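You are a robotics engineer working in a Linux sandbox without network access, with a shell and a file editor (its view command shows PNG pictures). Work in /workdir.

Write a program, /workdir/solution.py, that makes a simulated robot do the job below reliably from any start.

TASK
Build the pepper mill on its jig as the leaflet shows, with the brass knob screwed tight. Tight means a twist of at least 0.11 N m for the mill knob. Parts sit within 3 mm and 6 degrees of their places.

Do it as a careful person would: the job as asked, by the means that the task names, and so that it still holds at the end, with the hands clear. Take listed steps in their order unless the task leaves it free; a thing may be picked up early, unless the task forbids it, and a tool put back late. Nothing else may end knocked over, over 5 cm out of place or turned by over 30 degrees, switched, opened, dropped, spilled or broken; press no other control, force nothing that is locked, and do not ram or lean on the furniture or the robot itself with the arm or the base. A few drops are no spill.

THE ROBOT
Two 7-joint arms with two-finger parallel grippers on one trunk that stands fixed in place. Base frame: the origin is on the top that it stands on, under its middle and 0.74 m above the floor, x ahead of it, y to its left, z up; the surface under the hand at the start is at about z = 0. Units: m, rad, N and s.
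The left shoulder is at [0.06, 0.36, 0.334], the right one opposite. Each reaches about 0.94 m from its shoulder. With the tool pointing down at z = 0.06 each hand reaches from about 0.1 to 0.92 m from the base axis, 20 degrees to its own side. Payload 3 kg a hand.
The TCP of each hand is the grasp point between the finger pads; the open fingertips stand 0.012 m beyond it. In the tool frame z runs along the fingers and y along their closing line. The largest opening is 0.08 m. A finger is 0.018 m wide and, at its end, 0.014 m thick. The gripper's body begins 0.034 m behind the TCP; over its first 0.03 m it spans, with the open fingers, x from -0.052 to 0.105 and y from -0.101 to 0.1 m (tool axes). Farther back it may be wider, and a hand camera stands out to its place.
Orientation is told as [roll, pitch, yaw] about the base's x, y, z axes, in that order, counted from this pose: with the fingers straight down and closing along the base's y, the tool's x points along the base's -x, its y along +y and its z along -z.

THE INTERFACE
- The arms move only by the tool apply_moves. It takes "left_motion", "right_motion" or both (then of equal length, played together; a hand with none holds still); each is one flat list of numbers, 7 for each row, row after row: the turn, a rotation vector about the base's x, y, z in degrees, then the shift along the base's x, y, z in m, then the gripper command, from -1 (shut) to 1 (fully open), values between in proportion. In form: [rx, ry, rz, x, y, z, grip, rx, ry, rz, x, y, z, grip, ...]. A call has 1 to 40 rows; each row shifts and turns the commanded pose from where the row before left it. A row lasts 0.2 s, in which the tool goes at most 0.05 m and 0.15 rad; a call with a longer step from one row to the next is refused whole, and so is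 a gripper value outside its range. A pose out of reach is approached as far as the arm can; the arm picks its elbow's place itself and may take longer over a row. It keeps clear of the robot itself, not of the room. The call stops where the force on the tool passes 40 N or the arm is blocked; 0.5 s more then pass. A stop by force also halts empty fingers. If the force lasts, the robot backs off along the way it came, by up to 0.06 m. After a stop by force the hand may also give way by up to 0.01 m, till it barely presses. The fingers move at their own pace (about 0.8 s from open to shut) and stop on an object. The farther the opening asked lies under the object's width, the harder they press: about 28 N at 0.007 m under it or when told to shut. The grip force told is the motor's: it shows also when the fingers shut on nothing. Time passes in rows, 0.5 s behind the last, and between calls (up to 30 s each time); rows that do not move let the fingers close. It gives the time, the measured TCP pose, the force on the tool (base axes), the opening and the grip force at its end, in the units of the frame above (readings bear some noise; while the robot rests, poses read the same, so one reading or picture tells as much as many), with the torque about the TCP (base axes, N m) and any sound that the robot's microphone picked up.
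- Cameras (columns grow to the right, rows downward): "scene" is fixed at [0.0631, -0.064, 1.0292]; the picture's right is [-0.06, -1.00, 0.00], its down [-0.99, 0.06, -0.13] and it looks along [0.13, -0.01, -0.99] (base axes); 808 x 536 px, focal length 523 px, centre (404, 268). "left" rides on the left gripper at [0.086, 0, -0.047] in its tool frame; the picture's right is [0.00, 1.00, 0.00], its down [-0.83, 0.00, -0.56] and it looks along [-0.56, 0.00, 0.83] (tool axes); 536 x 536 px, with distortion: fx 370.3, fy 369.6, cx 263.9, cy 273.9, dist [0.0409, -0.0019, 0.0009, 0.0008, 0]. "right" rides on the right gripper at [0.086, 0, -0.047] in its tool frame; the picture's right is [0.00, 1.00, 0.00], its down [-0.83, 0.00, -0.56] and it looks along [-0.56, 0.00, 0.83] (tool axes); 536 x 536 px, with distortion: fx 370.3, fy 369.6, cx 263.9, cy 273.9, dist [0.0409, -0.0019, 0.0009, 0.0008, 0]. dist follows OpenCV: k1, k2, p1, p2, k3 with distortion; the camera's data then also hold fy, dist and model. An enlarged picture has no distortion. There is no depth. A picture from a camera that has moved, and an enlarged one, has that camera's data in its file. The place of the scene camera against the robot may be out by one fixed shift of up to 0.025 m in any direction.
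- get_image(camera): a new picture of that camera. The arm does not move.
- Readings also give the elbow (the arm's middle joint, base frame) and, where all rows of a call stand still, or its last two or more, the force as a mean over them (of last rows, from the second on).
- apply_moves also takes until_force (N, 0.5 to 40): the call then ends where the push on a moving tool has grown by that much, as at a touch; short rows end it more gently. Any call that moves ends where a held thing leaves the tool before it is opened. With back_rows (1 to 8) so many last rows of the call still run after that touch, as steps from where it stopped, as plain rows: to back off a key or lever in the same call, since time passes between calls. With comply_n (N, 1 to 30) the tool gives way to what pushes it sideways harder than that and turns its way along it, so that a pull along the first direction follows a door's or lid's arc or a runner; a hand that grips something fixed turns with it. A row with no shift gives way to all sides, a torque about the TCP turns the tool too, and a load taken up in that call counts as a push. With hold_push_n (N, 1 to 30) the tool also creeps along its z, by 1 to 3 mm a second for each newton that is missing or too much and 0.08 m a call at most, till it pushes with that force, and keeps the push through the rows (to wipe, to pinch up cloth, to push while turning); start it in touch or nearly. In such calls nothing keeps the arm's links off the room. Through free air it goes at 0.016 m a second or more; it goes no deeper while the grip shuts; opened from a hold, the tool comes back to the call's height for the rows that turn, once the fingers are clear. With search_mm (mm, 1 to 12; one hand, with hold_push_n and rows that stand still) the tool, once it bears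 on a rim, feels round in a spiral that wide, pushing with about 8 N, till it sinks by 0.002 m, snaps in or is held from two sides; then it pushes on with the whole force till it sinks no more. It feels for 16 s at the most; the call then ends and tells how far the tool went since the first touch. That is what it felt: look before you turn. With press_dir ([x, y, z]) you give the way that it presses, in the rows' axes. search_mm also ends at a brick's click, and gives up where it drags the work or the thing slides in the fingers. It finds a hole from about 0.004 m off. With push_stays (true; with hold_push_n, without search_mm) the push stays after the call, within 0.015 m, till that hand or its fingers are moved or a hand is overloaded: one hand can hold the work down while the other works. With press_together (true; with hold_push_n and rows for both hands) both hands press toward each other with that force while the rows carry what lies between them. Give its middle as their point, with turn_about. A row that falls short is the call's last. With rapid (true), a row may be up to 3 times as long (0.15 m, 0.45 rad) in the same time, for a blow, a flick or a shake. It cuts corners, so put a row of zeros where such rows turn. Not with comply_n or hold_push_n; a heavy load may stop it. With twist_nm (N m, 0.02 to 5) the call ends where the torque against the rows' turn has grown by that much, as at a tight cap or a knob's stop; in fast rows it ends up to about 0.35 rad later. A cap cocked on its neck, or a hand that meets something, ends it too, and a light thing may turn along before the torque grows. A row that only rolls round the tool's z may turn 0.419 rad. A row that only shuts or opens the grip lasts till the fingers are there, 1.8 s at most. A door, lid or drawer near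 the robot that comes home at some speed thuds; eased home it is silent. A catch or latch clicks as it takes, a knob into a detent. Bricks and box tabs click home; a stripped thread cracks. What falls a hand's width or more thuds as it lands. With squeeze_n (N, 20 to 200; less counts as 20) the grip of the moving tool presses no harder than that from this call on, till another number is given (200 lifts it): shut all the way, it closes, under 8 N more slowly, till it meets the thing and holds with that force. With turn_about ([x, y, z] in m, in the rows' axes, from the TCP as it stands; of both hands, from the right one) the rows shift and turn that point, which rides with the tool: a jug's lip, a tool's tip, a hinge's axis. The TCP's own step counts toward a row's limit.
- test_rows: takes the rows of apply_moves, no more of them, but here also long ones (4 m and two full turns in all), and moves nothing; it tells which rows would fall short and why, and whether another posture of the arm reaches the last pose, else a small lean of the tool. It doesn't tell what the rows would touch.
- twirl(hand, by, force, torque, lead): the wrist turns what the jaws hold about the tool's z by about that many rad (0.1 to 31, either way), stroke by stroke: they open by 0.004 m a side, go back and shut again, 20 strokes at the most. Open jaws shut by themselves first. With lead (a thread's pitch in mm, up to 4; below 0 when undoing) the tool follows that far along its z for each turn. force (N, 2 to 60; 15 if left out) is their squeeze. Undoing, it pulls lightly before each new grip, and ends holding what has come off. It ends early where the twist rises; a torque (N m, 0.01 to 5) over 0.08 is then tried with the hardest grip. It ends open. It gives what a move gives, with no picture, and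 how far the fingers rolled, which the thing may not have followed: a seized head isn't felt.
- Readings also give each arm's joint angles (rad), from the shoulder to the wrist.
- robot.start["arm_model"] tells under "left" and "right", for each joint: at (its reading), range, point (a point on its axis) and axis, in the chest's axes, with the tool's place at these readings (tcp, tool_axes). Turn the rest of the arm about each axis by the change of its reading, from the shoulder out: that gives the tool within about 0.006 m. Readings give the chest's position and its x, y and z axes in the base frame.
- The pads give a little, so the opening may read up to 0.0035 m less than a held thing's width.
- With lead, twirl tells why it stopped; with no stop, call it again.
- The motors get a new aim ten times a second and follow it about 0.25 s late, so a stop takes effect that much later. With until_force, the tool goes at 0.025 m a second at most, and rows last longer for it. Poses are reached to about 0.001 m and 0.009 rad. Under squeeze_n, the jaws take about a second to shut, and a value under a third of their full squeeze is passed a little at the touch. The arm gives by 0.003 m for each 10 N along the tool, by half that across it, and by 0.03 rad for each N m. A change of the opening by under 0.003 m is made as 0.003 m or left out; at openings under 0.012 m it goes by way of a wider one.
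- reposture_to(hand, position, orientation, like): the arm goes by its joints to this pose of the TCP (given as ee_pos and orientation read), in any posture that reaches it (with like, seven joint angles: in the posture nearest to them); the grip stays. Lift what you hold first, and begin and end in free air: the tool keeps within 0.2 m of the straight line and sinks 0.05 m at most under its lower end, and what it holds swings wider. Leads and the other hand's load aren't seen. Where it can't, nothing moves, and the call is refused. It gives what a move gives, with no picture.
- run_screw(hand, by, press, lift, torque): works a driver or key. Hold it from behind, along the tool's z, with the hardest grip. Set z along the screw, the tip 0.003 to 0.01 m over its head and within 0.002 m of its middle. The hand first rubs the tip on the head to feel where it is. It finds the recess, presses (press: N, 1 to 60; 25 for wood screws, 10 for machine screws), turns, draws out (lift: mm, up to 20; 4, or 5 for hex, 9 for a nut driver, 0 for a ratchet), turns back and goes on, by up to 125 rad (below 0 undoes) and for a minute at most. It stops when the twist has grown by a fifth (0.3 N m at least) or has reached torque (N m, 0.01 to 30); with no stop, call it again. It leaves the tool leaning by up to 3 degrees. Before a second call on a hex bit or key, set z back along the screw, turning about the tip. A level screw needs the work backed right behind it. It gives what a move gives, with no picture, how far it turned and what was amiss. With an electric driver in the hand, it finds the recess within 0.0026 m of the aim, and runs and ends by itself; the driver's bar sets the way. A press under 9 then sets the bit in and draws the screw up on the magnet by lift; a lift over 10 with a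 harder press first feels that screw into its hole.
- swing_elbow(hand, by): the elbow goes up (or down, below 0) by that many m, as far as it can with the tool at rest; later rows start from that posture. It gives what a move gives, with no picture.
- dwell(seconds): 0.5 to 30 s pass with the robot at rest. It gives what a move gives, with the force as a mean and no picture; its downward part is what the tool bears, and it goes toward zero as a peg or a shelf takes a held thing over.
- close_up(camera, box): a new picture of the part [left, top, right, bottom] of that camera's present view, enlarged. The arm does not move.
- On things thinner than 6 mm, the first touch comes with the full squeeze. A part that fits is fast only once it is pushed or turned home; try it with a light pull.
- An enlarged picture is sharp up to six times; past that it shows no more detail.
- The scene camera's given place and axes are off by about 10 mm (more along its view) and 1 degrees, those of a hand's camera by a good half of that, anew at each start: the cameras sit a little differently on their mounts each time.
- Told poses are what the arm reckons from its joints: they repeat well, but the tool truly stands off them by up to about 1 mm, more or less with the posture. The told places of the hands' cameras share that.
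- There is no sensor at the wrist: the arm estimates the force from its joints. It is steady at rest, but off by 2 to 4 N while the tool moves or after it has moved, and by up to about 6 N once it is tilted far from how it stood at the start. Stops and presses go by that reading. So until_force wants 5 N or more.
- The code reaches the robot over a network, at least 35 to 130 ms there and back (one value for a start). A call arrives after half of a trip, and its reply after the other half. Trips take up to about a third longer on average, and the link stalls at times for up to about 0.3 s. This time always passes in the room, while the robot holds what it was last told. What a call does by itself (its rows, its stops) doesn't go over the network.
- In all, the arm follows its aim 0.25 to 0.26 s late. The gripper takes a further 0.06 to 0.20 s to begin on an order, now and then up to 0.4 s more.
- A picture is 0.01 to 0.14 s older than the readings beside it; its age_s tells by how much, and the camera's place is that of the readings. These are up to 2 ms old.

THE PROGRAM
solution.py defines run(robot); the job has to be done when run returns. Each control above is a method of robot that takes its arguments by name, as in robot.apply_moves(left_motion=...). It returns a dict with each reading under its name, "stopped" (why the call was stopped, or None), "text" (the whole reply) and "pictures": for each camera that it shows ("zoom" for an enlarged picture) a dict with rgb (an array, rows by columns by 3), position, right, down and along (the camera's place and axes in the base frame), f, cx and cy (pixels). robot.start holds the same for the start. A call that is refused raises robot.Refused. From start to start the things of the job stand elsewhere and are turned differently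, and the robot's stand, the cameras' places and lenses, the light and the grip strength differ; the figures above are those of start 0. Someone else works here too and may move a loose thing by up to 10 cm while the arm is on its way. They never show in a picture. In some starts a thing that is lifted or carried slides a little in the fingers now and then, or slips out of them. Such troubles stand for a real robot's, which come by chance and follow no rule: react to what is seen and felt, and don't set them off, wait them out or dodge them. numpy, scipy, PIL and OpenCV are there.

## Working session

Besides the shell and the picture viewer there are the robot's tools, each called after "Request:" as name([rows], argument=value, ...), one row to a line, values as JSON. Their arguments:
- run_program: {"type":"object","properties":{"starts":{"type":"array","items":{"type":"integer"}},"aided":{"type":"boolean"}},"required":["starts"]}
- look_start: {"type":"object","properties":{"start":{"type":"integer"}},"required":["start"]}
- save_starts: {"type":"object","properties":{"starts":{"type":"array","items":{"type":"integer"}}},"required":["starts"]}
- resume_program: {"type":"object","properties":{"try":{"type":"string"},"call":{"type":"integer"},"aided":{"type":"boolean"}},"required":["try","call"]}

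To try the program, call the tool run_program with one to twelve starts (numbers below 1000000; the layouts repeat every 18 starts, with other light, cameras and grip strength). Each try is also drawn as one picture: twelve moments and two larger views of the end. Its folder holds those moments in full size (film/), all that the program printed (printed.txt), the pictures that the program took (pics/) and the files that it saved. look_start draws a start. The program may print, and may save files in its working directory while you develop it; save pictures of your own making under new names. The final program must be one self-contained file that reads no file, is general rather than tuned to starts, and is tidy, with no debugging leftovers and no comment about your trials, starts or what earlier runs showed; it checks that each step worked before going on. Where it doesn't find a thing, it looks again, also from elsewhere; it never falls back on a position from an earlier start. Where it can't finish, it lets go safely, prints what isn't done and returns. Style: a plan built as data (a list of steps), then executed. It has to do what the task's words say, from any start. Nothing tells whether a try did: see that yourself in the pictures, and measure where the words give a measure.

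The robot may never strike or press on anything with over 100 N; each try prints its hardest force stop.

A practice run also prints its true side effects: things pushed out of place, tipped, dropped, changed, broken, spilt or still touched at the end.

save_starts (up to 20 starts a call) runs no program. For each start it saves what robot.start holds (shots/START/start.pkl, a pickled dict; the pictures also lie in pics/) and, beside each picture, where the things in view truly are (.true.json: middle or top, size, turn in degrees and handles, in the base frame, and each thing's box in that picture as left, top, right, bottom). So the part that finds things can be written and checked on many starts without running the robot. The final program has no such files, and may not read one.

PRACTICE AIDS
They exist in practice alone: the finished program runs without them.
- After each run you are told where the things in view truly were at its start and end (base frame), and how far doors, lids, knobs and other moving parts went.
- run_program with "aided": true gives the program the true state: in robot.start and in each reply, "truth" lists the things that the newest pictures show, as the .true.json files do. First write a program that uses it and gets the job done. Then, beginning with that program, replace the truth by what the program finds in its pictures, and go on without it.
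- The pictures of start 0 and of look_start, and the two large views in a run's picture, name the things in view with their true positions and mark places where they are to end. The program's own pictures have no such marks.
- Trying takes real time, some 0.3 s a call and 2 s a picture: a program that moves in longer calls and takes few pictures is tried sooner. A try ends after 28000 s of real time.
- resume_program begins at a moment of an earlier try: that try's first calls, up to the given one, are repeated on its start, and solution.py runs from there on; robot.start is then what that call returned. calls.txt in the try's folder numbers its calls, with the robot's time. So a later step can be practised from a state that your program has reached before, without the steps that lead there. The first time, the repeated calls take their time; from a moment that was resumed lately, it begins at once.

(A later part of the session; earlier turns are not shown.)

```bash
cd /workdir; cat src/45_route.py src/50_arm.py
```

```text
# ------------------------------------------------------------------ routes

HOVER, TOP_HEIGHT, STAND_BACK, LEAST_ROOM = 0.065, 0.44, 0.055, 0.003


class Ways:
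    """Candidate ways for one arm; each of its arrays has a row for every way."""

    def __init__(self, **arrays):
        self.__dict__.update(arrays)

    def __len__(self):
        return len(self.price)

    def __getitem__(self, rows):
        return Ways(**{name: array[rows] for name, array in vars(self).items()})

    def fanned(self, name, options):
        """Every way once with each of the options."""
        ways = self[np.repeat(np.arange(len(self)), len(options))]
        setattr(ways, name, np.array(options)[np.tile(np.arange(len(options)), len(self))])
        return ways

    def driven(self, chain, legs, room, carried, keep=40):
        """The best of the ways that can go on along the legs."""
        ways = self[:]
        ways.q, least, strain = chain.follow(self.q, legs, room, carried)
        ways.strain, ways.least = np.maximum(self.strain, strain), np.minimum(self.least, least)
        order = np.argsort(ways.cost)
        ways = ways[order[ways.least[order] > LEAST_ROOM]]
        if not len(ways):
            raise Trouble("there is no free way")
        distinct = np.unique(np.c_[ways.q / 4, ways.yaw, ways.lean, ways.end_lean].round(1),
                             axis=0, return_index=True)[1]
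        return ways[np.sort(distinct)[:keep]]

    @property
    def cost(self):
        return self.price + self.strain + 2 * np.maximum(1 - self.least / 0.02, 0) ** 2


def stood_back(points, yaw):
    """Where the TCP has to be for its camera to see a point past the held part."""
    return points + STAND_BACK * about_z(yaw)[..., 0]


def lowest_grip(lean):
    """The height of the TCP at which the fingertips just clear the table."""
    return 0.011 * np.cos(lean) + 0.0102 * np.abs(np.sin(lean))


def is_upright(pose):
    return pose.tilt < 0.15


def grip_yaws(part, pose):
    """The headings of the hand at which its fingers close across a part's axis."""
    if abs(pose.axis[2]) < 0.98:
        return heading(pose.axis) + np.array([0, np.pi])
    return pose.yaw + np.arange(4) * QUARTER if part is SHAFT else np.arange(24) * np.pi / 12


def ways_to_mill(part, pose, jig):
    """The ways to bring an upright part to the mill.

    The shaft's tip must stay clear of the hand, so a part is let go where the
    hand can't follow it any further, and slides down the rest of the way.
    """
    rank, lean, lift, yaw = np.array([(rank, *grip, yaw) for rank, grip in enumerate(part.grips)
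                                      for yaw in grip_yaws(part, pose)]).T
    turns = jig.yaw - pose.yaw + np.arange(4) * QUARTER if part.keyed else np.arange(12) * np.pi / 6
    height = np.maximum(part.seat + lift, TIP_HEIGHT - np.where(lean > 0, 0.09, 0.03))
    return Ways(price=1.5 * rank, point=pose.out(lift[:, None] * UP), yaw=yaw, lean=lean, end_lean=lean, lift=lift,
                end=at_height(np.tile(jig.p, (len(lift), 1)), height), turns=np.tile(turns, (len(lift), 1)))


def ways_to_spot(part, pose, spot):
    """The ways to set a part down on a spot, the more upright the better."""
    hull, rows = part.hull(pose), []
    leans = np.radians([-20, -10, 0, 20, 42, 55, 68, 80])
    yaws = grip_yaws(part, pose)
    for yaw, lean, end_lean in itertools.product(yaws[::2] if pose.tilt > 3 else yaws, leans[:-2], leans):
        axes = tool_axes(yaw, lean)
        rotation = tool_axes(yaw, end_lean) @ axes.T
        tilt = np.arccos(np.clip((rotation @ pose.axis)[2], -1, 1))
        if is_upright(pose):
            along, price = part.grips[0][1], abs(lean) if end_lean == lean else None
        elif tilt < (0.04 if part is SHAFT else 0.28):
            along, price = part.hold, 8 * tilt
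        elif pose.tilt > 2.2 and abs(tilt - QUARTER) < 0.28:
            along, price = part.height / 2, 8 * abs(tilt - QUARTER)
        else:
            along, price = part.height / 2, 8 + abs(lean) if end_lean == lean else None
        if price is None:
            continue
        point = pose.out(along * UP)
        near = np.abs((hull - point) @ axes[:, 0]) < 0.035
        point = point + axes[:, 2] * min(0.031 + ((hull - point) @ axes[:, 2])[near].min(initial=0), 0)
        point[2] = max(point[2], lowest_grip(lean))
        lift = -((hull - point) @ rotation[2]).min()
        if lift > lowest_grip(end_lean) - 0.004:
            rows.append((price, yaw, lean, end_lean, max(lift, lowest_grip(end_lean)), *point))
    rows = np.array(rows).reshape(-1, 8)
    price, yaw, lean, end_lean, lift = rows[:, :5].T
    return Ways(price=price, point=rows[:, 5:], yaw=yaw, lean=lean, end_lean=end_lean, lift=lift,
                end=at_height(np.tile(spot, (len(rows), 1)), lift), turns=np.tile(np.arange(12) * np.pi / 6, (len(rows), 1)))


def plan_route(chain, ways, opening, room, goal_room, carry_height):
    """Picks the best way to take a thing and to bring it to its goal.

    The ways tell the grasp (point, yaw, lean), the goal (end, end_lean), how
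    high the TCP is over the thing's bottom (lift) and the turns that it may
    make on the way. The arm comes down to a point (via), goes on to hover over
    or behind the grasp, and leaves as it came.
    """
    fingers = finger_balls(opening)
    q, index = chain.postures(ways.point, tool_axes(ways.yaw, ways.lean))
    ways = ways[index]
    ways.q, ways.strain, ways.least = q, np.zeros(len(q)), np.ones(len(q))
    if not len(q):
        raise Trouble("it is out of reach")
    ways = ways.driven(chain, [(ways.point, tool_axes(ways.yaw, ways.lean))], room, fingers, keep=80)

    ways = ways.fanned("slant", [0.0, 1.0])
    ways.price = ways.price + 0.3 * ways.slant
    ways.hover = -HOVER * tool_axes(ways.yaw, ways.slant * ways.lean)[:, :, 2]
    ways = ways.driven(chain, [(ways.point + ways.hover, tool_axes(ways.yaw, ways.lean))], room, fingers)

    outward = at_height(ways.point[0] - chain.shoulder, 0)
    onward = at_height(ways.end[0] - ways.point[0], 0)
    ways = ways.fanned("via", [0 * UP, unit(outward) * np.clip(0.38 - norm(outward), -0.1, 0.25),
                               unit(onward) * min(0.15, norm(onward))])
    ways.price = ways.price + norm(ways.via)
    ways.via = at_height(ways.point + ways.hover + ways.via, carry_height + ways.lift)
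    load = np.vstack([fingers, [0, 0, 0, opening / 2]])
    ways = ways.driven(chain, [(ways.via, tool_axes(ways.yaw, ways.lean))], room, load)
    ways.via_q = ways.q
    ways = ways.driven(chain, [(at_height(ways.via, TOP_HEIGHT), tool_axes(ways.yaw, ways.lean))],
                       room, fingers, keep=24)
    ways.top_q, ways.q = ways.q, ways.via_q

    ways = ways.fanned("end_yaw", np.arange(12))
    ways.end_yaw = ways.yaw + ways.turns[np.arange(len(ways)), ways.end_yaw % ways.turns.shape[1]]
    ways = ways[np.arange(len(ways)) % 12 < ways.turns.shape[1]]
    ways.price = ways.price + 0.1 * np.abs(wrap(ways.end_yaw - ways.yaw))
    over = at_height(ways.end, carry_height + ways.lift)
    axes = tool_axes(ways.end_yaw, ways.end_lean)
    ways = ways.driven(chain, [(stood_back(over, ways.end_yaw), axes)], goal_room, load, keep=24)
    axes = tool_axes(ways.end_yaw, ways.end_lean)
    legs = [(at_height(ways.end, carry_height + ways.lift), axes), (ways.end, axes),
            (at_height(ways.end, TOP_HEIGHT), axes)]
    return ways.driven(chain, legs, goal_room, fingers)[0]


# ----------------------------------------------------------------- the arm

OPEN = 0.08


class Dropped(Trouble):
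    """The held part has left the fingers."""


class Arm:
    """One arm with its gripper and its camera."""

    def __init__(self, robot, side):
        start = robot.start
        self.robot, self.side, self.outward = robot, side, 1 if side == "left" else -1
        chest = Pose(np.array(start["chest position"]), nearest_rotation(np.array(start["chest axes"]).T))
        self.chain = Chain(start["arm_model"][side], chest)
        self.read(start)
        self.lens = start["pictures"][side]
        self.mount = self.told_mount = self.pose.inverse() @ camera_pose(self.lens)
        self.opening, self.trail = OPEN, []
        self.holding = self.held = None  # a part, and its pose in the tool
        self.origin = None               # the hover and the grasp that it came from
        self.jig = self.other = None
        self.rest = self.posture_at((0.33, 0.55, 0.55), 0.5, 0.0, mirrored=True)

    def read(self, reply):
        axes = Rotation.from_euler("xyz", reply[f"{self.side}_orientation"]).as_matrix()
        self.pose = Pose(np.array(reply[f"{self.side}_ee_pos"]), axes @ FINGERS_DOWN)
        self.q = np.array(reply[f"{self.side}_joint angles"])
        self.gap = reply[f"{self.side}_finger_gap"]
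        self.force = np.array(reply[f"{self.side}_wrist_force"])
        return reply

    def play(self, rows, **options):
        """Plays rows of turn and shift; tells whether they ran to their end."""
        grip = 2 * self.opening / OPEN - 1
        for first in range(0, len(rows), 40):
            motion = [float(v) for row in rows[first:first + 40]
                      for v in (*np.degrees(row[:3]), *row[3:], grip)]
            reply = self.read(self.robot.apply_moves(**{f"{self.side}_motion": motion}, **options))
            if self.holding and ("left the tool" in (reply["stopped"] or "") or self.gap < 0.003):
                part, self.holding = self.holding, None
                raise Dropped(f"the {part.name} slipped out of the fingers")
            if "blocked" in (reply["stopped"] or ""):
                raise Trouble(f"the {self.side} arm was blocked")
            if reply["stopped"]:
                return False
        return True

    def rows_to(self, goal, pace):
        step = np.r_[turn_between(self.pose.R, goal.R), goal.p - self.pose.p]
        count = int(max(norm(step[3:]) / pace, norm(step[:3]) / min(0.14, 10 * pace))) + 1
        return [step / count] * count + [np.zeros(6)]

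    def is_at(self, goal):
        return norm(goal.p - self.pose.p) < 0.003 and norm(turn_between(self.pose.R, goal.R)) < 0.03

    def move(self, goal, pace=0.04):
        """Goes straight to a pose through free air."""
        for _ in range(2):
            if not self.play(self.rows_to(goal, pace)):
                raise Trouble(f"the {self.side} arm was stopped on its way")
            if self.is_at(goal):
                return
        raise Trouble(f"the {self.side} arm fell short")

    def feel(self, goal, pace=0.004, force=7):
        """Goes slowly toward a pose; tells whether it got there without a touch."""
        return self.play(self.rows_to(goal, pace), until_force=force)

    def set_opening(self, opening):
        self.opening = opening
        self.play([np.zeros(6)] * 2)

    def reposture(self, q):
        pose = self.chain.pose(q)
        if norm(pose.p - self.pose.p) < 0.01 and np.abs(q - self.q).max() < 0.15:
            return
        angles = Rotation.from_matrix(pose.R @ FINGERS_DOWN).as_euler("xyz")
        try:
            reply = self.robot.reposture_to(hand=self.side, position=pose.p.tolist(),
                                            orientation=angles.tolist(), like=q.tolist())
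        except self.robot.Refused as refusal:
            raise Trouble(f"the {self.side} arm can't change its posture: {refusal}") from refusal
        if self.read(reply)["stopped"]:
            raise Trouble(f"the {self.side} arm was stopped while changing its posture")

    def posture_at(self, point, yaw, lean, mirrored=False):
        """An easy posture for a pose; a mirrored one is told as for the left hand."""
        if mirrored:
            point, yaw = np.multiply(point, [1, self.outward, 1]), yaw * self.outward
        q, _ = self.chain.postures(np.array([point]), tool_axes(yaw, lean)[None])
        if not len(q):
            raise Trouble(f"a place is out of the {self.side} arm's reach")
        return q[np.argmin(self.chain.strain(q) + 0.1 * np.abs(q[:, 2]))]

    def station(self, point, yaw, lean, mirrored=False):
        """Goes by its joints to a pose high over the table."""
        self.reposture(self.posture_at(point, yaw, lean, mirrored))

    def park(self):
        self.reposture(self.rest)

    def leave(self):
        """Goes straight up from where it is, and forgets its trail."""
        self.move(Pose(at_height(self.pose.p, TOP_HEIGHT), self.pose.R))
        self.trail = []
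        self.set_opening(OPEN)

    def set_down(self, goal, opening):
        """Lowers the held part till it touches, and lets go of it."""
        self.advance(goal.raised(0.025), pace=0.03)
        self.feel(goal.raised(-0.001), pace=0.003)
        self.holding = None
        self.set_opening(opening)
        self.retreat(len(self.trail) - 1, pace=0.02)

    def advance(self, goal, pace=0.04):
        """Moves on, and remembers the way back."""
        self.trail.append(self.pose)
        self.move(goal, pace)

    def retreat(self, depth=0, pace=0.04):
        """Goes back along its trail till so many of its poses are left."""
        while len(self.trail) > depth:
            self.move(self.trail[-1], pace)
            self.trail.pop()

    def clearance(self, goals, room):
        legs = [(goal.p[None], goal.R[None]) for goal in goals]
        return self.chain.follow(self.q[None], legs, room, finger_balls(self.opening))[1][0]

    def fingers(self):
        return [(FINGER, self.pose @ Pose(np.array([0, side * (self.gap / 2 + 0.007), -0.049]), about_z(QUARTER)))
                for side in (-1, 1)]

    def solids(self):
        """Points around each piece of the arm that can show in a picture."""
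        near = np.vstack([PALM_BALLS, finger_balls(self.gap) * [1, 1, 1, 1.5]])
        centres, radii = self.chain.balls(self.q[None], near)
        return list(centres[0][:, None] + BALL * radii[:, None, None])

    def resting_balls(self):
        centres, radii = self.chain.balls(self.rest[None], HAND_BALLS)
        return np.c_[centres[0], radii]

    def look(self, point=None, reach=0.0):
        """The camera's whole view, or an enlarged one of what is near a point."""
        height, width = self.lens["rgb"].shape[:2]
        box = [0, 0, width, height]
        if point is not None:
            x, y, depth = (self.pose @ self.mount).into(point)
            half = np.clip(self.lens["f"] * reach / max(depth, 0.02), height / 12, height / 2)
            middle = [self.lens["cx"], self.lens["cy"]] + self.lens["f"] * np.array([x, y]) / max(depth, 0.02)
            middle = np.clip(middle, half, [width - half, height - half])
            box = [int(round(v)) for v in (*(middle - half), *(middle + half))]
        picture = self.robot.close_up(camera=self.side, box=box)["pictures"]["zoom"]
        return View(picture, camera_pose(picture) @ self.told_mount.inverse(), self.mount)
```

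```bash
cd /workdir; cat src/55_bench.py src/70_plan.py
```

```text
# --------------------------------------------------------------- the table

SURE = 1.05  # the score from which a thing counts as identified


class Bench:
    """What is known of the things on the table."""

    def __init__(self, arms):
        self.arms, self.leaflet = arms, None
        self.places = {}     # the poses of the jig, the holder and the loose parts
        self.scores = {}     # how well each was seen
        self.built = []      # the parts that sit in the mill
        self.fallen = set()  # the parts that may have tipped over
        feet = [at_height(arm.chain.shoulder, 0) for arm in arms]
        self.posts = POLE + [(*foot[:2], 0.075, 0.06) for foot in feet]
        self.blocks = [(Pose(foot - [0.06, 0, 0]), np.array([0.075, 0.1]), 0.015) for foot in feet]

    def missing(self, things):
        return [thing for thing in things if thing not in self.places and thing not in self.built]

    def seat(self, part, jig=None):
        jig = jig or self.places[JIG]
        return Pose(at_height(jig.p, part.seat), jig.R)

    def mill(self, jig=None):
        return [(part, self.seat(part, jig)) for part in self.built]

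    def things(self, but=None):
        return [(thing, pose) for thing, pose in self.places.items() if thing is not but] + self.mill()

    def room(self, arm, but=None, mill=True):
        posts, blocks = list(self.posts), list(self.blocks)
        for thing, pose in self.things(but):
            if thing in (JIG, HOLDER):
                top, half = thing.shape.outside[1]
                blocks.append((pose, half * np.array([1, thing.shape.stretch]), top))
            elif thing in self.built and not mill:
                continue
            elif abs(pose.axis[2]) > 0.9:
                posts.append((*thing.middle(pose)[:2], thing.radius, thing.hull(pose)[:, 2].max()))
            else:
                points = pose.out(np.linspace(0.1, 0.9, 2 + int(thing.height / 0.015))[:, None] * thing.height * UP)
                posts += [(x, y, thing.radius, z + thing.radius) for x, y, z in points]
        if mill:
            posts.append((*self.places[JIG].p[:2], 0.019, BOSS_HEIGHT))
        if SHAFT in self.missing(PARTS) and HOLDER in self.places:
            posts.append((*self.places[HOLDER].p[:2], 0.03, TIP_HEIGHT))
        return Room(posts, blocks, self.leaflet, arm.other.resting_balls())

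    def sight(self, view, smoothing=16, but=None):
        """A view with everything masked that is known to be there."""
        solids = [solid for arm in self.arms for solid in arm.solids()]
        solids += [np.vstack([(x, y, z) + BALL * (r, r, 0) for z in (0, top)]) for x, y, r, top in self.posts]
        solids += [pose.out((lattice((1, 1, 1)) + UP) * (*half, top / 2)) for pose, half, top in self.blocks]
        solids += [(thing.hull(pose)[:, None] + 0.003 * BALL).reshape(-1, 3) for thing, pose in self.things(but)]
        return Sight(view, solids + [leaflet_corners(self.leaflet, 0.012)], smoothing)

    def scan(self, arm, view, things, depth=0.0):
        """Enlarges the odd patches of a view, one by one, till the things are found."""
        tried = []
        while self.missing(things):
            fresh = [blob for blob in self.sight(view).blobs()
                     if all(norm(blob.pixel - old.pixel) > 3 for old in tried)]
            if not fresh or len(tried) > 25:
                return
            blob = fresh[0]
            tried.append(blob)
            wanted = self.missing(things)
            if blob.length < min(thing.radius for thing in wanted):
                continue
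            sight = self.sight(arm.look(blob.point(0.015), 0.6 * blob.length + 0.012), smoothing=60)
            rivals = [thing for thing in things if thing in wanted or self.scores.get(thing, 2) < 1.4]
            score, thing, pose = identify(sight, blob, rivals, self.fallen, depth)
            if score < SURE and not blob.cut and blob.length > 0.013 and set(wanted) - self.fallen:
                score, thing, pose = max((score, thing, pose), identify(sight, blob, wanted, wanted, depth),
                                         key=lambda found: found[0])
            if score > (self.scores[thing] if thing in self.places else SURE):
                self.places[thing], self.scores[thing] = pose, score
                if thing is HOLDER:
                    self.find_shaft_in_holder(arm, depth)

    def find_shaft_in_holder(self, arm, depth):
        if not depth and self.missing([SHAFT]):
            guess = self.places[HOLDER].raised(HOLDER.shape.bore[0, 0])
            pose, support = locate(arm.look(SHAFT.middle(guess), 0.08), SHAFT, guess,
                                   freedom((0.003, 0.003, 0), (0.03, 0.03, 0)), self.things())
            if support > 0.42:
                self.places[SHAFT], self.scores[SHAFT] = guess, 2

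    def free_spots(self, arm, part, count=3):
        """Places on the table that have much room around them and are handy for an arm."""
        spots = [0.34, 0.0, 0.0] + lattice((9, 25, 1))[1::3] * [0.18, 0.5, 0]
        room = self.room(arm, but=part)
        space = np.minimum(room.distance(spots), room.distance(spots + 0.14 * UP) - 0.05)
        awkward = np.abs(norm(spots - at_height(arm.chain.shoulder, 0)) - 0.37)
        merit, found = np.minimum(space, 0.12) - 0.4 * awkward - 0.03 * norm(spots - self.places[JIG].p), []
        for _ in range(count):
            found.append(spots[merit.argmax()])
            merit[norm(spots - found[-1]) < 0.1] = -1
        return found


# ---------------------------------------------------------------- the plan

@dataclass(frozen=True)
class Step:
    words: str
    action: str
    arguments: tuple = ()
    attempts: int = 3


PLAN = [
    Step("raise the hands", "raise_hands"),
    Step("find the jig", "find_jig"),
    Step("calibrate the left camera", "calibrate", (0,)),
    Step("calibrate the right camera", "calibrate", (1,)),
    Step("find the parts", "find_parts"),
    *(Step(f"fit the {part.name}", "fit", (part,), attempts=6) for part in PARTS),
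    Step("take the hands clear", "clear_hands"),
]


def carry_out(job, step):
    """Tries a step till it has worked; tells whether it has."""
    for _ in range(step.attempts):
        try:
            getattr(job, step.action)(*step.arguments)
            return True
        except (Trouble, job.robot.Refused) as trouble:
            print(f"Trying to {step.words}: {trouble}.")
            job.bench.fallen.update(part for part in step.arguments if part in PARTS)
            job.recover()
    return False


def run(robot):
    job = Job(robot)
    for index, step in enumerate(PLAN):
        if not carry_out(job, step):
            print("Not done: " + "; ".join(left.words for left in PLAN[index:]) + ".")
            return
    print("The pepper mill is built, and its knob is tight.")
```

```bash
cd /workdir; cat src/60_job.py
```

```text
# ----------------------------------------------------------------- the job

# Poses of the left hand for looking over the table: place, yaw, lean.
OVERVIEW = (0.34, 0.25, 0.52), 0.0, 0.44
LOOKOUTS = ((0.5, 0.42, 0.46), 0.4, 0.5), ((0.3, 0.08, 0.46), -0.5, 0.5)

# Views of the jig for calibrating a camera: change of yaw, lean, distance.
CALIBRATION_VIEWS = ((0.0, 0.0, 0.3), (-1.2, 0.0, 0.19), (-0.6, LEAN, 0.19), (0.6, LEAN, 0.19), (1.2, 0.0, 0.19))

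# Where a part is tried next when it doesn't go on: mm along and across the hand, and a turn.
NUDGES = ((0, 0, 0), (0, 0, 0), (1, 0, 0), (-1, 0, 0), (0, 0.8, 0.06), (0, -0.8, -0.06), (2, 0, 0), (-2, 0, 0),
          (0, 0, 0.14), (0, 0, -0.14), (3, 0, 0), (-3, 0, 0))

KNOB_TORQUE, KNOB_PITCH = 0.16, 0.8


def carry_height(part):
    return 0.08 if part is SHAFT else TIP_HEIGHT + 0.014


def grip_opening(part):
    return min(OPEN, 2 * part.radius + 0.014)


class Job:
    """The steps of the job."""

    def __init__(self, robot):
        self.robot = robot
        self.arms = left, right = Arm(robot, "left"), Arm(robot, "right")
        left.other, right.other = right, left
        self.bench = Bench(self.arms)
        self.stale, self.just_surveyed = True, False
        self.tried = []  # part, arm and yaw of every grasp so far

    # ---- looking

    def raise_hands(self):
        for arm in self.arms:
            arm.move(Pose(at_height(arm.pose.p, max(arm.pose.p[2], TOP_HEIGHT - 0.02)), arm.pose.R))
        for arm in self.arms:
            arm.park()

    def look_over_table(self, things, needed, depth=0.0):
        """Finds the leaflet and the things anew; looks from further places for those that are needed."""
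        bench = self.bench
        for thing in things:
            bench.places.pop(thing, None)
        for arm in sorted(self.arms, key=lambda arm: arm.outward * arm.pose.p[1]):
            arm.station(*OVERVIEW, mirrored=True)
        views = [arm.look() for arm in self.arms]
        bench.leaflet, contrast = find_leaflet(views)
        if contrast < 0.4:
            raise Trouble("the leaflet is not to be seen")
        for arm, view in zip(self.arms, views):
            bench.scan(arm, view, things, depth)
        for arm, lookout in itertools.product(self.arms, LOOKOUTS):
            if bench.missing(needed):
                arm.other.park()
                arm.station(*lookout, mirrored=True)
                bench.scan(arm, arm.look(), things, depth)

    def find_jig(self):
        self.look_over_table([JIG, HOLDER], [JIG, HOLDER], depth=0.025)
        if self.bench.missing([JIG]):
            raise Trouble("the jig is not to be seen")

    def calibrate(self, side):
        """Finds how a camera truly sits on its hand, from views of the jig."""
        arm = self.arms[side]
        jig = self.bench.places[JIG]
        jig, yaw = Pose(at_height(jig.p, 0), jig.R), heading(jig.p - arm.chain.shoulder) / 2
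        arm.other.park()
        arm.station(at_height(jig.p, TOP_HEIGHT), yaw, 0.0)
        top, matches = arm.pose, []
        for change, lean, distance in ((0.0, 0.0, None), *CALIBRATION_VIEWS):
            boss = jig.out(BOSS_HEIGHT * UP)
            if distance:
                axes = tool_axes(yaw + change, lean)
                goal = Pose(boss - axes @ (arm.mount.p + distance * arm.mount.axis), axes)
                if arm.clearance([goal], self.bench.room(arm)) < 0.01:
                    continue
                arm.trail = [top]
                arm.move(goal)
            view = arm.look(boss, 0.035 if distance else 0.08)
            pose, support = locate(view, JIG, jig, freedom((0.03, 0.03, 0.025), (0, 0, 0.05)), keep=5)
            if support > 0.45:
                matches.append(Match.of(view, JIG.shape, pose, (), 3))
                arm.mount, jig = adjust_mount(matches, jig, arm.told_mount)
        arm.retreat()
        views = [match.view for match in matches]
        for _ in range(2):
            for view in views:
                view.camera = view.tool @ arm.mount
            fits = [locate(view, JIG, jig, freedom((0.002, 0.002, 0.003), (0, 0, 0.02)), keep=1) for view in views]
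            matches = [Match.of(view, JIG.shape, pose, (), 3) for view, (pose, _) in zip(views, fits)]
            arm.mount, jig = adjust_mount(matches, jig, arm.told_mount)
        if sum(support > 0.45 and norm((pose.p - jig.p)[:2]) < 0.0018 for pose, support in fits) < 4:
            arm.mount = arm.told_mount
            raise Trouble(f"the {arm.side} camera's views of the jig don't agree")
        arm.jig = self.bench.places[JIG] = Pose(at_height(jig.p, 0), jig.R)

    def find_parts(self, needed=PARTS):
        loose = [part for part in PARTS if part not in self.bench.built]
        holder = self.bench.places.get(HOLDER)
        self.look_over_table(loose + [HOLDER] * (SHAFT in loose), needed)
        if holder:
            self.bench.places.setdefault(HOLDER, holder)
        self.stale, self.just_surveyed = False, True

    def check_surroundings(self, arm, point):
        if not self.just_surveyed and self.bench.sight(arm.look(), smoothing=30).has_stray(at_height(point, 0), 0.2):
            raise Trouble("something on the table has been moved")

    def find_below(self, arm, part):
        """Measures a part exactly from the hand that hovers over it."""
        guess, hiders = self.bench.places[part], self.bench.things(but=part) + arm.fingers()
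        view = arm.look(part.middle(guess), 0.55 * part.size + 0.008)
        lying, sway = abs(guess.axis[2]) < 0.98, 0.04 * (part is SHAFT)
        free = freedom((0.007, 0.007, 0), (sway, sway, 0.3 if lying or part is SHAFT else 0.8 * part.keyed))
        pose, support = locate(view, part, guess, free, hiders)
        if support < 0.27:
            raise Trouble(f"the {part.name} is no longer where it was")
        self.bench.places[part] = pose
        return pose

    def find_in_hand(self, arm):
        """Measures how the held part sits in the fingers: as it was taken, slid down, or askew."""
        part, guess = arm.holding, arm.pose @ arm.held
        if part is SHAFT:
            view = arm.look(guess.out(0.01 * UP), 0.022)
        else:
            view = arm.look(part.middle(guess), 0.55 * part.size + 0.006)
        across = arm.pose.R[:, 1]
        axes = np.c_[np.cross(across, UP), across, UP]
        tilt, spin = 0.001 / max(norm(arm.held.p), 0.03), 0.04 * part.keyed
        slips = [freedom((0.001, 0.001, 0.001), (tilt / 2, tilt, spin), axes),
                 freedom((0.001, 0.001, 0.012), (tilt / 2, tilt, spin), axes),
                 freedom((0.005, 0.001, 0.012), (tilt, 6 * tilt, 3 * spin), axes)]
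        fits = [locate(view, part, guess, free, arm.fingers(), pivot=arm.pose.p)
                for free in slips[:1 if part is SPRING else None]]
        pose, support = fits[np.argmax([support - 0.08 * rank for rank, (_, support) in enumerate(fits)])]
        if support < 0.22:
            raise Trouble(f"the {part.name} is not to be seen in the fingers")
        arm.held = arm.pose.inverse() @ pose

    def find_entry(self, arm, part):
        """Where a part has to go in: the jig's socket, or the shaft's tip."""
        hiders = [(part, arm.pose @ arm.held)]
        if part is SHAFT:
            view = arm.look(arm.jig.out(BOSS_HEIGHT * UP), 0.028)
            pose, support = locate(view, JIG, arm.jig, freedom((0.003, 0.003, 0)), hiders)
        else:
            view = arm.look(arm.jig.out((TIP_HEIGHT - 0.007) * UP), 0.018)
            hiders += [(thing, pose) for thing, pose in self.bench.mill(arm.jig) if thing is not SHAFT]
            pose, support = locate(view, SHAFT_END, self.bench.seat(SHAFT, arm.jig),
                                   freedom((0.01, 0.01, 0), (0, 0, 0.05)), hiders)
        if support < 0.3:
            raise Trouble(f"the place for the {part.name} is not to be seen")
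        return pose.p

    def is_seated(self, arm, part, poses):
        """Looks at a part's seat from two poses; the parallax tells how high the part is."""
        seat, places, slopes = self.bench.seat(part, arm.jig), [], []
        for pose in poses:
            arm.move(pose, pace=0.025)
            middle = seat.out(0.007 * UP) if part is SHAFT else part.middle(seat)
            view = arm.look(middle, 0.02 if part is SHAFT else 0.55 * part.size + 0.006)
            hiders = [(JIG, arm.jig), *self.bench.mill(arm.jig), *arm.fingers()]
            place, support = locate(view, part, seat, freedom((0.004, 0.004, 0), (0, 0, 0.1 * part.keyed)), hiders)
            if support < 0.25:
                return False
            ray = middle - view.camera.p
            places.append(place.p - seat.p)
            slopes.append(at_height(ray / ray[2], 0))
        parallax = slopes[0] - slopes[1]
        height = (places[1] - places[0]) @ parallax / (parallax @ parallax)
        return abs(height) < (0.008 if part is SPRING else 0.003) and norm(places[0] + height * slopes[0]) < 0.003

    # ---- handling

    def best_route(self, part, choices, to_mill):
        """The best way and its arm, from pairs of an arm and its ways; a grasp is rather not tried twice."""
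        routes = []
        for arm, ways in choices:
            for yaw in (yaw for *grasp, yaw in self.tried if grasp == [part, arm]):
                ways.price = ways.price + 0.7 * (np.abs(wrap(ways.yaw - yaw)) < 0.6)
            rooms = (self.bench.room(arm, part, mill) for mill in (True, not to_mill))
            with suppress(Trouble):
                routes.append((plan_route(arm.chain, ways, grip_opening(part), *rooms, carry_height(part)), arm))
        return min(routes, key=lambda route: route[0].cost, default=(None, None))

    def take(self, arm, part, way):
        """Grips a part and lifts it to the way's via point."""
        before, axes = self.bench.places[part], tool_axes(way.yaw, way.lean)
        grip, via = Pose(way.point, axes), Pose(way.via, axes)
        arm.other.park()
        arm.reposture(way.top_q)
        self.check_surroundings(arm, way.point)
        arm.opening = grip_opening(part)
        if arm.clearance([via, grip.shifted(way.hover), grip], self.bench.room(arm, part)) < -0.003:
            raise Trouble(f"the {arm.side} arm is in no posture to take the {part.name}")
        arm.advance(via)
        arm.advance(grip.shifted(way.hover))
        pose = self.find_below(arm, part)
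        self.check_surroundings(arm, way.point)
        self.tried.append((part, arm, way.yaw))
        if part is SHAFT or abs(pose.axis[2]) < 0.98:
            grip = pose @ before.inverse() @ grip
        else:
            grip = grip.shifted(pose.p - before.p)
        arm.move(grip.shifted(way.hover))
        arm.trail.append(arm.pose)
        if not any(arm.feel(grip) or arm.pose.p[2] < grip.p[2] + 0.003 for _ in range(2)):
            raise Trouble(f"the hand met something on its way down to the {part.name}")
        arm.origin, arm.held = (arm.trail[-1], arm.pose), arm.pose.inverse() @ pose
        arm.held.p[1] -= part.middle(arm.held)[1]
        arm.set_opening(0.0)
        if not 0.003 < arm.gap < 2 * part.radius + 0.003:
            arm.set_opening(grip_opening(part))
            raise Trouble(f"the fingers missed the {part.name}")
        arm.holding = part
        del self.bench.places[part]
        arm.retreat(depth=1, pace=0.03)

    def shift_part(self, part):
        """Sets a part down on a free spot, turning it toward upright on the way."""
        pose = self.bench.places[part]
        choices = [(arm, ways_to_spot(part, pose, spot)) for arm in self.arms
                   for spot in self.bench.free_spots(arm, part)]
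        way, arm = self.best_route(part, choices, to_mill=False)
        if arm is None:
            raise Trouble(f"neither hand can get at the {part.name}")
        self.take(arm, part, way)
        self.bench.fallen.add(part)
        self.stale = True
        end = Pose(way.end, tool_axes(way.end_yaw, way.end_lean))
        over = at_height(way.end, carry_height(part) + way.lift)
        arm.advance(Pose(stood_back(over, way.end_yaw), end.R))
        arm.advance(Pose(over, end.R))
        arm.set_down(end, grip_opening(part))
        arm.leave()

    def lower(self, arm, axes, place, depth, enough):
        """Lowers the held part at a place, trying around it till its bottom is low enough."""
        def goal(nudge, height):
            along, across, twist = nudge
            turned = about_z(twist) @ axes
            side = turned[:, 1]
            point = at_height(place, height) + 0.001 * (along * np.cross(side, UP) + across * side)
            return Pose(point - turned @ arm.held.p, turned)

        def bottom():
            return (arm.pose @ arm.held).p[2]

        for attempt, nudge in enumerate(NUDGES):
            if attempt == 1 and bottom() > enough:
                self.find_in_hand(arm)
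            if bottom() < enough:
                return
            if attempt:
                arm.move(arm.pose.raised(0.004), pace=0.004)
                arm.move(goal(nudge, bottom()), pace=0.004)
            arm.feel(goal(nudge, depth), pace=0.003)
        if bottom() > enough:
            raise Trouble(f"the {arm.holding.name} doesn't go on")

    def thread(self, arm, part, way):
        """Brings the held part over the mill and down to its seat, or as near as the hand can follow."""
        axes = tool_axes(way.end_yaw, way.end_lean)
        over = at_height(way.end, carry_height(part) + way.lift)
        arm.advance(Pose(stood_back(over, way.end_yaw), axes))
        self.find_in_hand(arm)
        entry = self.find_entry(arm, part)
        pose = arm.pose @ arm.held
        if pose.tilt > 0.3:
            raise Trouble(f"the {part.name} is askew in the fingers")
        twist = wrap(arm.jig.yaw - pose.yaw, QUARTER) if part.keyed else 0.0
        axes = about_z(twist) @ righting(pose.axis) @ arm.pose.R
        start = Pose(at_height(entry, carry_height(part)) - axes @ arm.held.p, axes)
        if start.p[2] > arm.pose.p[2] + 0.002:
            arm.advance(Pose(at_height(arm.pose.p, start.p[2]), arm.pose.R))
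        arm.advance(start, pace=0.02)
        arm.trail.append(arm.pose)
        if part is SHAFT:
            self.lower(arm, axes, entry, part.seat - 0.001, part.seat + 0.003)
        elif part is KNOB:
            self.lower(arm, axes, entry, part.seat, TIP_HEIGHT - 0.004)
        else:
            end = max(part.seat - 0.001, way.end[2] + (axes @ arm.held.p)[2])
            if end < SHOULDER_HEIGHT - 0.01:
                self.lower(arm, axes, entry, SHOULDER_HEIGHT - 0.008, SHOULDER_HEIGHT - 0.004)
                entry = arm.jig.p + np.clip((entry - arm.jig.p) / 2, -0.001, 0.001)
            self.lower(arm, axes, entry, end, end + 0.0035)

    def screw_down(self, arm):
        """Turns the knob till its twist has risen to the torque that holds it tight."""
        arm.holding, arm.opening = None, grip_opening(KNOB)
        for _ in range(6):
            reply = arm.read(self.robot.twirl(hand=arm.side, by=31, force=15, torque=KNOB_TORQUE, lead=KNOB_PITCH))
            if "rose to the torque" in (reply["stopped"] or ""):
                return
        raise Trouble("the knob doesn't get tight")

    def fit(self, part):
        """Takes a part from the table and fits it to the mill."""
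        bench, arm = self.bench, None
        for _ in range(5):
            if self.stale or bench.missing([part]):
                self.find_parts([part])
            if bench.missing([part]):
                raise Trouble(f"the {part.name} is not to be seen")
            pose = bench.places[part]
            if is_upright(pose):
                choices = [(arm, ways_to_mill(part, pose, arm.jig)) for arm in self.arms]
                way, arm = self.best_route(part, choices, to_mill=True)
            if arm:
                break
            self.shift_part(part)
        else:
            raise Trouble(f"the {part.name} can't be brought to a handy place")
        self.take(arm, part, way)
        self.thread(arm, part, way)
        if part is KNOB:
            self.screw_down(arm)
        arm.holding = None
        arm.set_opening(min(OPEN, grip_opening(part) + 0.02))
        over = Pose(at_height(arm.pose.p, arm.trail[-1].p[2] + 0.015), arm.pose.R)
        arm.trail = [Pose(at_height(over.p, TOP_HEIGHT), over.R), over]
        aside = Pose(stood_back(over.p, way.end_yaw), over.R)
        seated = self.is_seated(arm, part, [over, aside])
        arm.trail.pop()
        arm.leave()
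        if not seated:
            raise Trouble(f"the {part.name} is not seen in its seat")
        bench.built.append(part)
        self.just_surveyed = False

    def clear_hands(self):
        for arm in self.arms:
            arm.park()

    def recover(self):
        """Puts back what a hand still holds, and takes the hands up and out of the way."""
        self.stale = True
        for arm in self.arms:
            for _ in range(3):
                try:
                    if arm.holding:
                        arm.retreat(depth=1, pace=0.02)
                        arm.advance(arm.origin[0])
                        arm.set_down(arm.origin[1], grip_opening(arm.holding))
                    arm.retreat(pace=0.025)
                    arm.set_opening(OPEN)
                    break
                except Trouble as trouble:
                    print(f"While drawing back: {trouble}.")
```

```bash
cd /workdir; cat dev/spy.py dev/log.sh dev/ed.py dev/build.sh dev/t_plan.py dev/t_post.py dev/data.py dev/fits.py; ls runs shots; ls runs/014_start34 | head -20
```

```text
import pickle, time, sys, traceback
from PIL import Image
np.set_printoptions(precision=4, suppress=True, linewidth=200)
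_print = print; _LOG = None
def print(*a, **k):
    global _LOG
    _LOG = _LOG or open('log.txt', 'w'); _print(*a, file=_LOG, flush=True)
    if str(a[0]).startswith(('Not done', 'The pepper', 'END')): _print(str(a[0])[:60])
class Spy:
    """dev: keeps the truth, logs stops and sounds"""
    def __init__(s, robot):
        s._r, s.start, s.Refused, s.truth, s.t, s.n, s.fresh = robot, robot.start, robot.Refused, {}, 0, 0, {}
        s.watch = False; s._note('start', robot.start)
    def _note(s, name, r):
        s.t = r.get('t', s.t)
        if 'truth' in r and r.get('pictures'):
            T = r['truth']; T = T if isinstance(T, list) else T['things']
            s.fresh = {t['name']: t for t in T}
            for k, t in s.fresh.items():
                o = s.truth.get(k)
                if o and s.watch and (norm(np.subtract(o['centre'], t['centre'])) > .01 or abs(o['tilt'] - t['tilt']) > 10): print(f'   [{s.n}] TRUTH {k} {t["centre"]} tilt {t["tilt"]} yaw {t["yaw"]}')
            s.truth.update(s.fresh)
        if r.get('stopped'):
            side = 'left' if '(left' in r['stopped'] else 'right'
            print(f'   [{s.n}] STOP', r['stopped'].split(';')[0].replace('the force on the tool changed by as much as was asked', 'touch'), r.get(side + '_wrist_force'), r.get(side + '_ee_pos'))
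        if r.get('heard'): print(f'   [{s.n}] HEARD', r['heard'])
        if name in ('twirl', 'run_screw'): print(f'   [{s.n}]', [l for l in r['text'].split('\n') if l.split('_')[0] not in ('left', 'right') and 'chest' not in l and 'head pan' not in l])
        s.last = r
        return r
    def __getattr__(s, name):
        def call(**k):
            s.n += 1
            return s._note(name, getattr(s._r, name)(**k))
        return call
SPY = None
def caller(k=2): return sys._getframe(k).f_code.co_name
_look = Arm.look
def look(self, point=None, reach=0.0):
    v = _look(self, point, reach); r = self.robot
    v.name = name = f'v{r.n:04d}_{caller()}'.replace('<', '').replace('>', '')
    Image.fromarray(v.rgb).save(name + '.png', compress_level=1)
    m = self.mount
    pickle.dump(dict(side=self.side, f=v.f, cx=v.centre[0], cy=v.centre[1], tool=(v.tool.p, v.tool.R), mount=(m.p, m.R), told=(self.told_mount.p, self.told_mount.R),
                     truth=r.fresh, gap=self.gap, q=self.q, point=point, reach=reach, other=self.other.q, held=self.holding and (self.holding.name, self.held.p, self.held.R),
                     places={k.name: (p.p, p.R) for k, p in JOB.bench.places.items()}, built=[p.name for p in JOB.bench.built],
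                     leaflet=JOB.bench.leaflet and (JOB.bench.leaflet.p, JOB.bench.leaflet.R)), open(name + '.pkl', 'wb'))
    return v
Arm.look = look
def versus(thing, pose):
    t = SPY.fresh.get(thing.name)
    if not t: return ''
    return f'err {((thing.middle(pose) - t["centre"]) * 1000).round(1)} tilt {np.degrees(pose.tilt):.0f}/{t["tilt"]}' + (f' dyaw {np.degrees(wrap(pose.yaw - np.radians(t["yaw"]), QUARTER)):.0f}' if thing.keyed else '')
_locate = locate
def locate(view, thing, guess, *a, **k):
    pose, s = _locate(view, thing, guess, *a, **k); c = caller()
    if c == '<listcomp>': c = caller(3)
    if c not in ('identify', 'calibrate'):
        print(f'  {view.name} {thing.name} sup {s:.2f} d {((thing.middle(pose) - thing.middle(guess)) * 1000).round(1)}', versus(thing, pose))
        with open(view.name + '.fit', 'ab') as f: pickle.dump((thing.name, pose.p, pose.R, s, guess.p, guess.R), f)
    return pose, s
_identify = identify
def identify(sight, blob, things, fallen, depth=0.0):
    t0 = time.process_time(); s, thing, pose = _identify(sight, blob, things, fallen, depth)
    print(f'  {sight.view.name} blob {blob.point(0)[:2].round(3)} {blob.length * 1000:.0f}{"c" * bool(blob.cut)} ->', thing and f'{thing.name} {s:.2f} {versus(thing, pose)}', f'{time.process_time() - t0:.0f}s')
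    if thing:
        with open(sight.view.name + '.fit', 'ab') as f: pickle.dump((thing.name, pose.p, pose.R, s, pose.p, pose.R), f)
    return s, thing, pose
_route = Job.best_route
def best_route(self, part, choices, to_mill):
    w, a = _route(self, part, choices, to_mill)
    print('  route', to_mill, a and f'{a.side} cost {w.cost:.2f} at {w.point.round(3)} lean {np.degrees(w.lean):.0f}->{np.degrees(w.end_lean):.0f} yaw {np.degrees(wrap(w.yaw)):.0f}->{np.degrees(wrap(w.end_yaw)):.0f} least {w.least:.3f} end {w.end.round(3)}')
    return w, a
Job.best_route = best_route
_carry = carry_out
def carry_out(job, step):
    global JOB; JOB = job
    print(f'== {step.words} t={SPY.t:.0f} call {SPY.n}'); ok = _carry(job, step)
    if step.action == 'calibrate':
        a = job.arms[step.arguments[0]]; print('  mount', ((a.mount.p - a.told_mount.p) * 1000).round(1), np.degrees(turn_between(a.told_mount.R, a.mount.R)).round(2), 'jig', a.jig and (a.jig.p * 1000).round(1), a.jig and round(np.degrees(a.jig.yaw), 2))
    return ok
_over = Job.look_over_table
def look_over_table(self, *a, **k):
    SPY.watch = True; print(f'  survey t={SPY.t:.0f}')
    try: return _over(self, *a, **k)
    finally: SPY.watch = False
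Job.look_over_table = look_over_table
_run = run
def run(robot):
    global SPY; SPY = Spy(robot); _run(SPY); print(f'END t={SPY.t:.0f} calls {SPY.n}')
#!/bin/bash
# compact log: dev/log.sh RUN [all]
if [ -n "$2" ]; then cut -c1-170 /workdir/runs/$1/log.txt | awk '!($1==p && /find_in_hand/){print} {p=$1}'; else grep -E "^END|Trying|While|Not done|HEARD|left the|blocked|passed|Trace|Error|built|rose to|TRUTH|route False" /workdir/runs/$1/log.txt | cut -c1-200; fi
def sub(f,*pairs):
    f='/workdir/'+f; s=open(f).read()
    for a,b in pairs:
        assert s.count(a)==1,(f,a,s.count(a)); s=s.replace(a,b)
    open(f,'w').write(s)
def between(f,a,b,new):
    f='/workdir/'+f; s=open(f).read(); i=s.index(a); j=s.index(b,i) if b else len(s)
    open(f,'w').write(s[:i]+new+s[j:])
#!/bin/bash
cd /workdir
cat src/[0-9]*.py > dev/full.py
if [ -n "$1" ]; then cat dev/full.py "$@" > solution.py; else cp dev/full.py solution.py; fi
python3 -m py_compile solution.py
import sys,time,types
from data import *
from layouts import layout
def job_of(s):
    T,st=layout(s); job=Job(types.SimpleNamespace(start=st)); b=job.bench
    L=T['mill leaflet']; R=about_z(np.radians(L['yaw']+90)); b.leaflet=Pose(np.array([*L['centre'][:2],0])-R[:,0]*.0965,R)
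    sh=np.array(T['mill shaft']['centre']); b.places[JIG]=jig=Pose(np.array([sh[0]-.08,sh[1]-.29,0])); b.places[HOLDER]=Pose(at_height(sh,0))
    for a in job.arms: a.jig=jig
    for p in PARTS:
        if p.name in T: b.places[p]=Pose(np.array([*T[p.name]['centre'][:2],0.006*(p is SHAFT)]),about_z(np.radians(T[p.name]['yaw'])))
    return job
def tell(w,a): return a and f'{a.side} cost {w.cost:.2f} lean {np.degrees(w.lean):.0f}->{np.degrees(w.end_lean):.0f} yaw {np.degrees(wrap(w.yaw)):.0f}->{np.degrees(wrap(w.end_yaw)):.0f} least {w.least:.3f} end {w.end}'
if __name__=='__main__':
  rng=np.random.default_rng(int(sys.argv[2]))
  for s in map(int,sys.argv[2:]):
    job=job_of(s); b=job.bench
    for p in PARTS:
        if p in b.places:
            t0=time.time(); pose=b.places[p]
            if float(sys.argv[1]) and p is not SHAFT:
                for _ in range(20):
                    a=rng.uniform(0,7); new=pose.shifted(float(sys.argv[1])*np.array([np.cos(a),np.sin(a),0]))
                    if b.room(job.arms[0],p).distance(new.p+.005*UP)>p.radius+.015 and abs(new.p[1])<.57: pose=b.places[p]=new; break
            w,a=job.best_route(p,[(arm,ways_to_mill(p,pose,arm.jig)) for arm in job.arms],True)
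            if not a:
                w,a=job.best_route(p,[(arm,ways_to_spot(p,pose,x)) for arm in job.arms for x in b.free_spots(arm,p)],False); (not a or w.cost>1.8) and print(s,p.name,pose.p,'SHIFT',tell(w,a),f'{time.time()-t0:.0f}s',flush=True)
                if a:
                    pose=b.places[p]=Pose(at_height(w.end,0)); w,a=job.best_route(p,[(arm,ways_to_mill(p,pose,arm.jig)) for arm in job.arms],True)
                    if not a or w.cost>.5: print('      then',tell(w,a))
            elif w.cost>2.5: print(s,p.name,pose.p,tell(w,a),f'{time.time()-t0:.0f}s',flush=True)
            del b.places[p]
        b.built.append(p)
from t_plan import *
ALL={t.name:t for t in (*PARTS,JIG,HOLDER)}
def job_at(f,s=0):
    d=pickle.load(open(f+'.pkl','rb')); job=Job(types.SimpleNamespace(start=layout(s%18)[1])); b=job.bench
    b.places={ALL[k]:Pose(*p) for k,p in d['places'].items()}; b.built=[ALL[k] for k in d['built']]; b.leaflet=Pose(*d['leaflet'])
    for a in job.arms:
        a.jig=b.places[JIG]; a.q=np.array(d['q'] if a.side==d['side'] else d['other']); a.pose=a.chain.pose(a.q)
        if a.side==d['side']: a.mount=Pose(*d['mount']); a.pose=Pose(*d['tool']); a.gap=d['gap']
    return job,d
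if __name__=='__main__':
  for s,p in((24,FOOT),(25,BODY)):
    f=[f for f in files(f'014_start{s}','check_surroundings') if p.name in pickle.load(open(f+'.pkl','rb'))['places'] and len(pickle.load(open(f+'.pkl','rb'))['built'])==PARTS.index(p)][0]
    job,d=job_at(f,s); b=job.bench
    w,a=job.best_route(p,[(arm,ways_to_mill(p,b.places[p],arm.jig)) for arm in job.arms],True)
    print(tell(w,a),'\n top',w.top_q,'\n got',d['q'],'\n via',w.via_q,w.via,w.point)
    q=a.q[None]; R=tool_axes(w.yaw,w.lean)[None]
    for pt in(w.via,w.point+w.hover,w.point):
        q,l,st=a.chain.follow(q,[(pt[None],R)],b.room(a,p),finger_balls(grip_opening(p))); print('    ',q[0],l,st)
import glob,pickle,os,sys,time
sys.path.insert(0,'/workdir/dev')
from full import *
from PIL import Image
np.set_printoptions(precision=3,suppress=True,linewidth=200)
def files(run,pat): return sorted(f[:-4] for f in glob.glob(f'/workdir/runs/{run}/v*_{pat}.pkl'))
def load(f,mounts=None):
    d=pickle.load(open(f+'.pkl','rb')); pic=dict(rgb=np.array(Image.open(f+'.png')),f=d['f'],cx=d['cx'],cy=d['cy'])
    v=View(pic,Pose(*d['tool']),mounts[d['side']] if mounts else Pose(*d['mount'])); v.d=d; v.name=os.path.basename(f); return v
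def draw(v,shape,pose,hiders=(),label='',im=None):
    im=v.rgb.copy() if im is None else im
    snug=max(1.5,.00035*v.scale(pose.p)); m=Match.of(v,shape,pose,hiders,snug)
    for p,w,e in zip(v.project(pose.out(m.points)),m.weights,m.misses(pose)):
        cv2.circle(im,tuple(int(x*16) for x in p),22,(0,255,0) if w*np.exp(-(e/snug)**2)>.3 else (255,0,0),-1,cv2.LINE_AA,4)
    cv2.putText(im,v.name[:24]+' '+label,(4,20),0,.6,(255,255,0),1,cv2.LINE_AA); return im
def show(ims,cols,size=380,out='/tmp/m.png'):
    ims=[cv2.resize(i,(size,size),interpolation=cv2.INTER_AREA) for i in ims]; ims+=[ims[0]*0]*(-len(ims)%cols)
    Image.fromarray(np.vstack([np.hstack(ims[i:i+cols]) for i in range(0,len(ims),cols)])).save(out)
def tpose(t): return Pose(np.array([*t['centre'][:2],t['foot_top_z'][0]]),about_z(np.radians(t['yaw'])))
BY={p.name.replace(' ','-'):p for p in PARTS}
def mounts(run): return {k:Pose(*v) for k,v in pickle.load(open(f'/workdir/runs/{run}/cal.pk','rb')).items()}
def first_truth(run):
    T={}
    for f in files(run,'*'):
        for k,t in pickle.load(open(f+'.pkl','rb'))['truth'].items(): T.setdefault(k,t)
    return T
from data import *
ALL={t.name:t for t in (*PARTS,JIG,HOLDER,SHAFT_END)}
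def fits(f):
    out=[]
    try:
        with open(f+'.fit','rb') as h:
            while True: out.append(pickle.load(h))
    except (EOFError,FileNotFoundError): return out
if __name__=='__main__':
    ims=[]
    for a in sys.argv[3:]:
        run,n=a.split(':'); f=glob.glob(f'/workdir/runs/{run}/v{int(n):04d}_*.pkl')[0][:-4]; v=load(f); F=fits(f)
        if not F: ims.append(v.rgb); continue
        name,p,R,s,*_=max(F,key=lambda x:x[3]); ims.append(draw(v,ALL[name].shape,Pose(p,R),label=f'{s:.2f}'))
    show(ims,int(sys.argv[1]),int(sys.argv[2]))
runs:
002_start14
003_start14
004_start11
004_start5
005_start14
006_start14
007_start14
008_start10
009_start1
009_start11
009_start3
010_start1
010_start11
010_start3
011_start0
011_start2
012_start0
013_start0
014_start11
014_start20
014_start22
014_start24
014_start25
014_start26
014_start27
014_start30
014_start31
014_start33
014_start34
014_start35

shots:
0
1
10
11
12
13
14
15
16
17
2
3
4
5
6
7
8
9
calls.txt
film
film.png
log.txt
pics
printed.txt
solution.py
v0007_look_over_table.pkl
v0007_look_over_table.png
v0008_look_over_table.pkl
v0008_look_over_table.png
v0009_scan.fit
v0009_scan.pkl
v0009_scan.png
v0010_scan.pkl
v0010_scan.png
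v0011_scan.fit
v0011_scan.pkl
v0011_scan.png
v0014_calibrate.pkl
```

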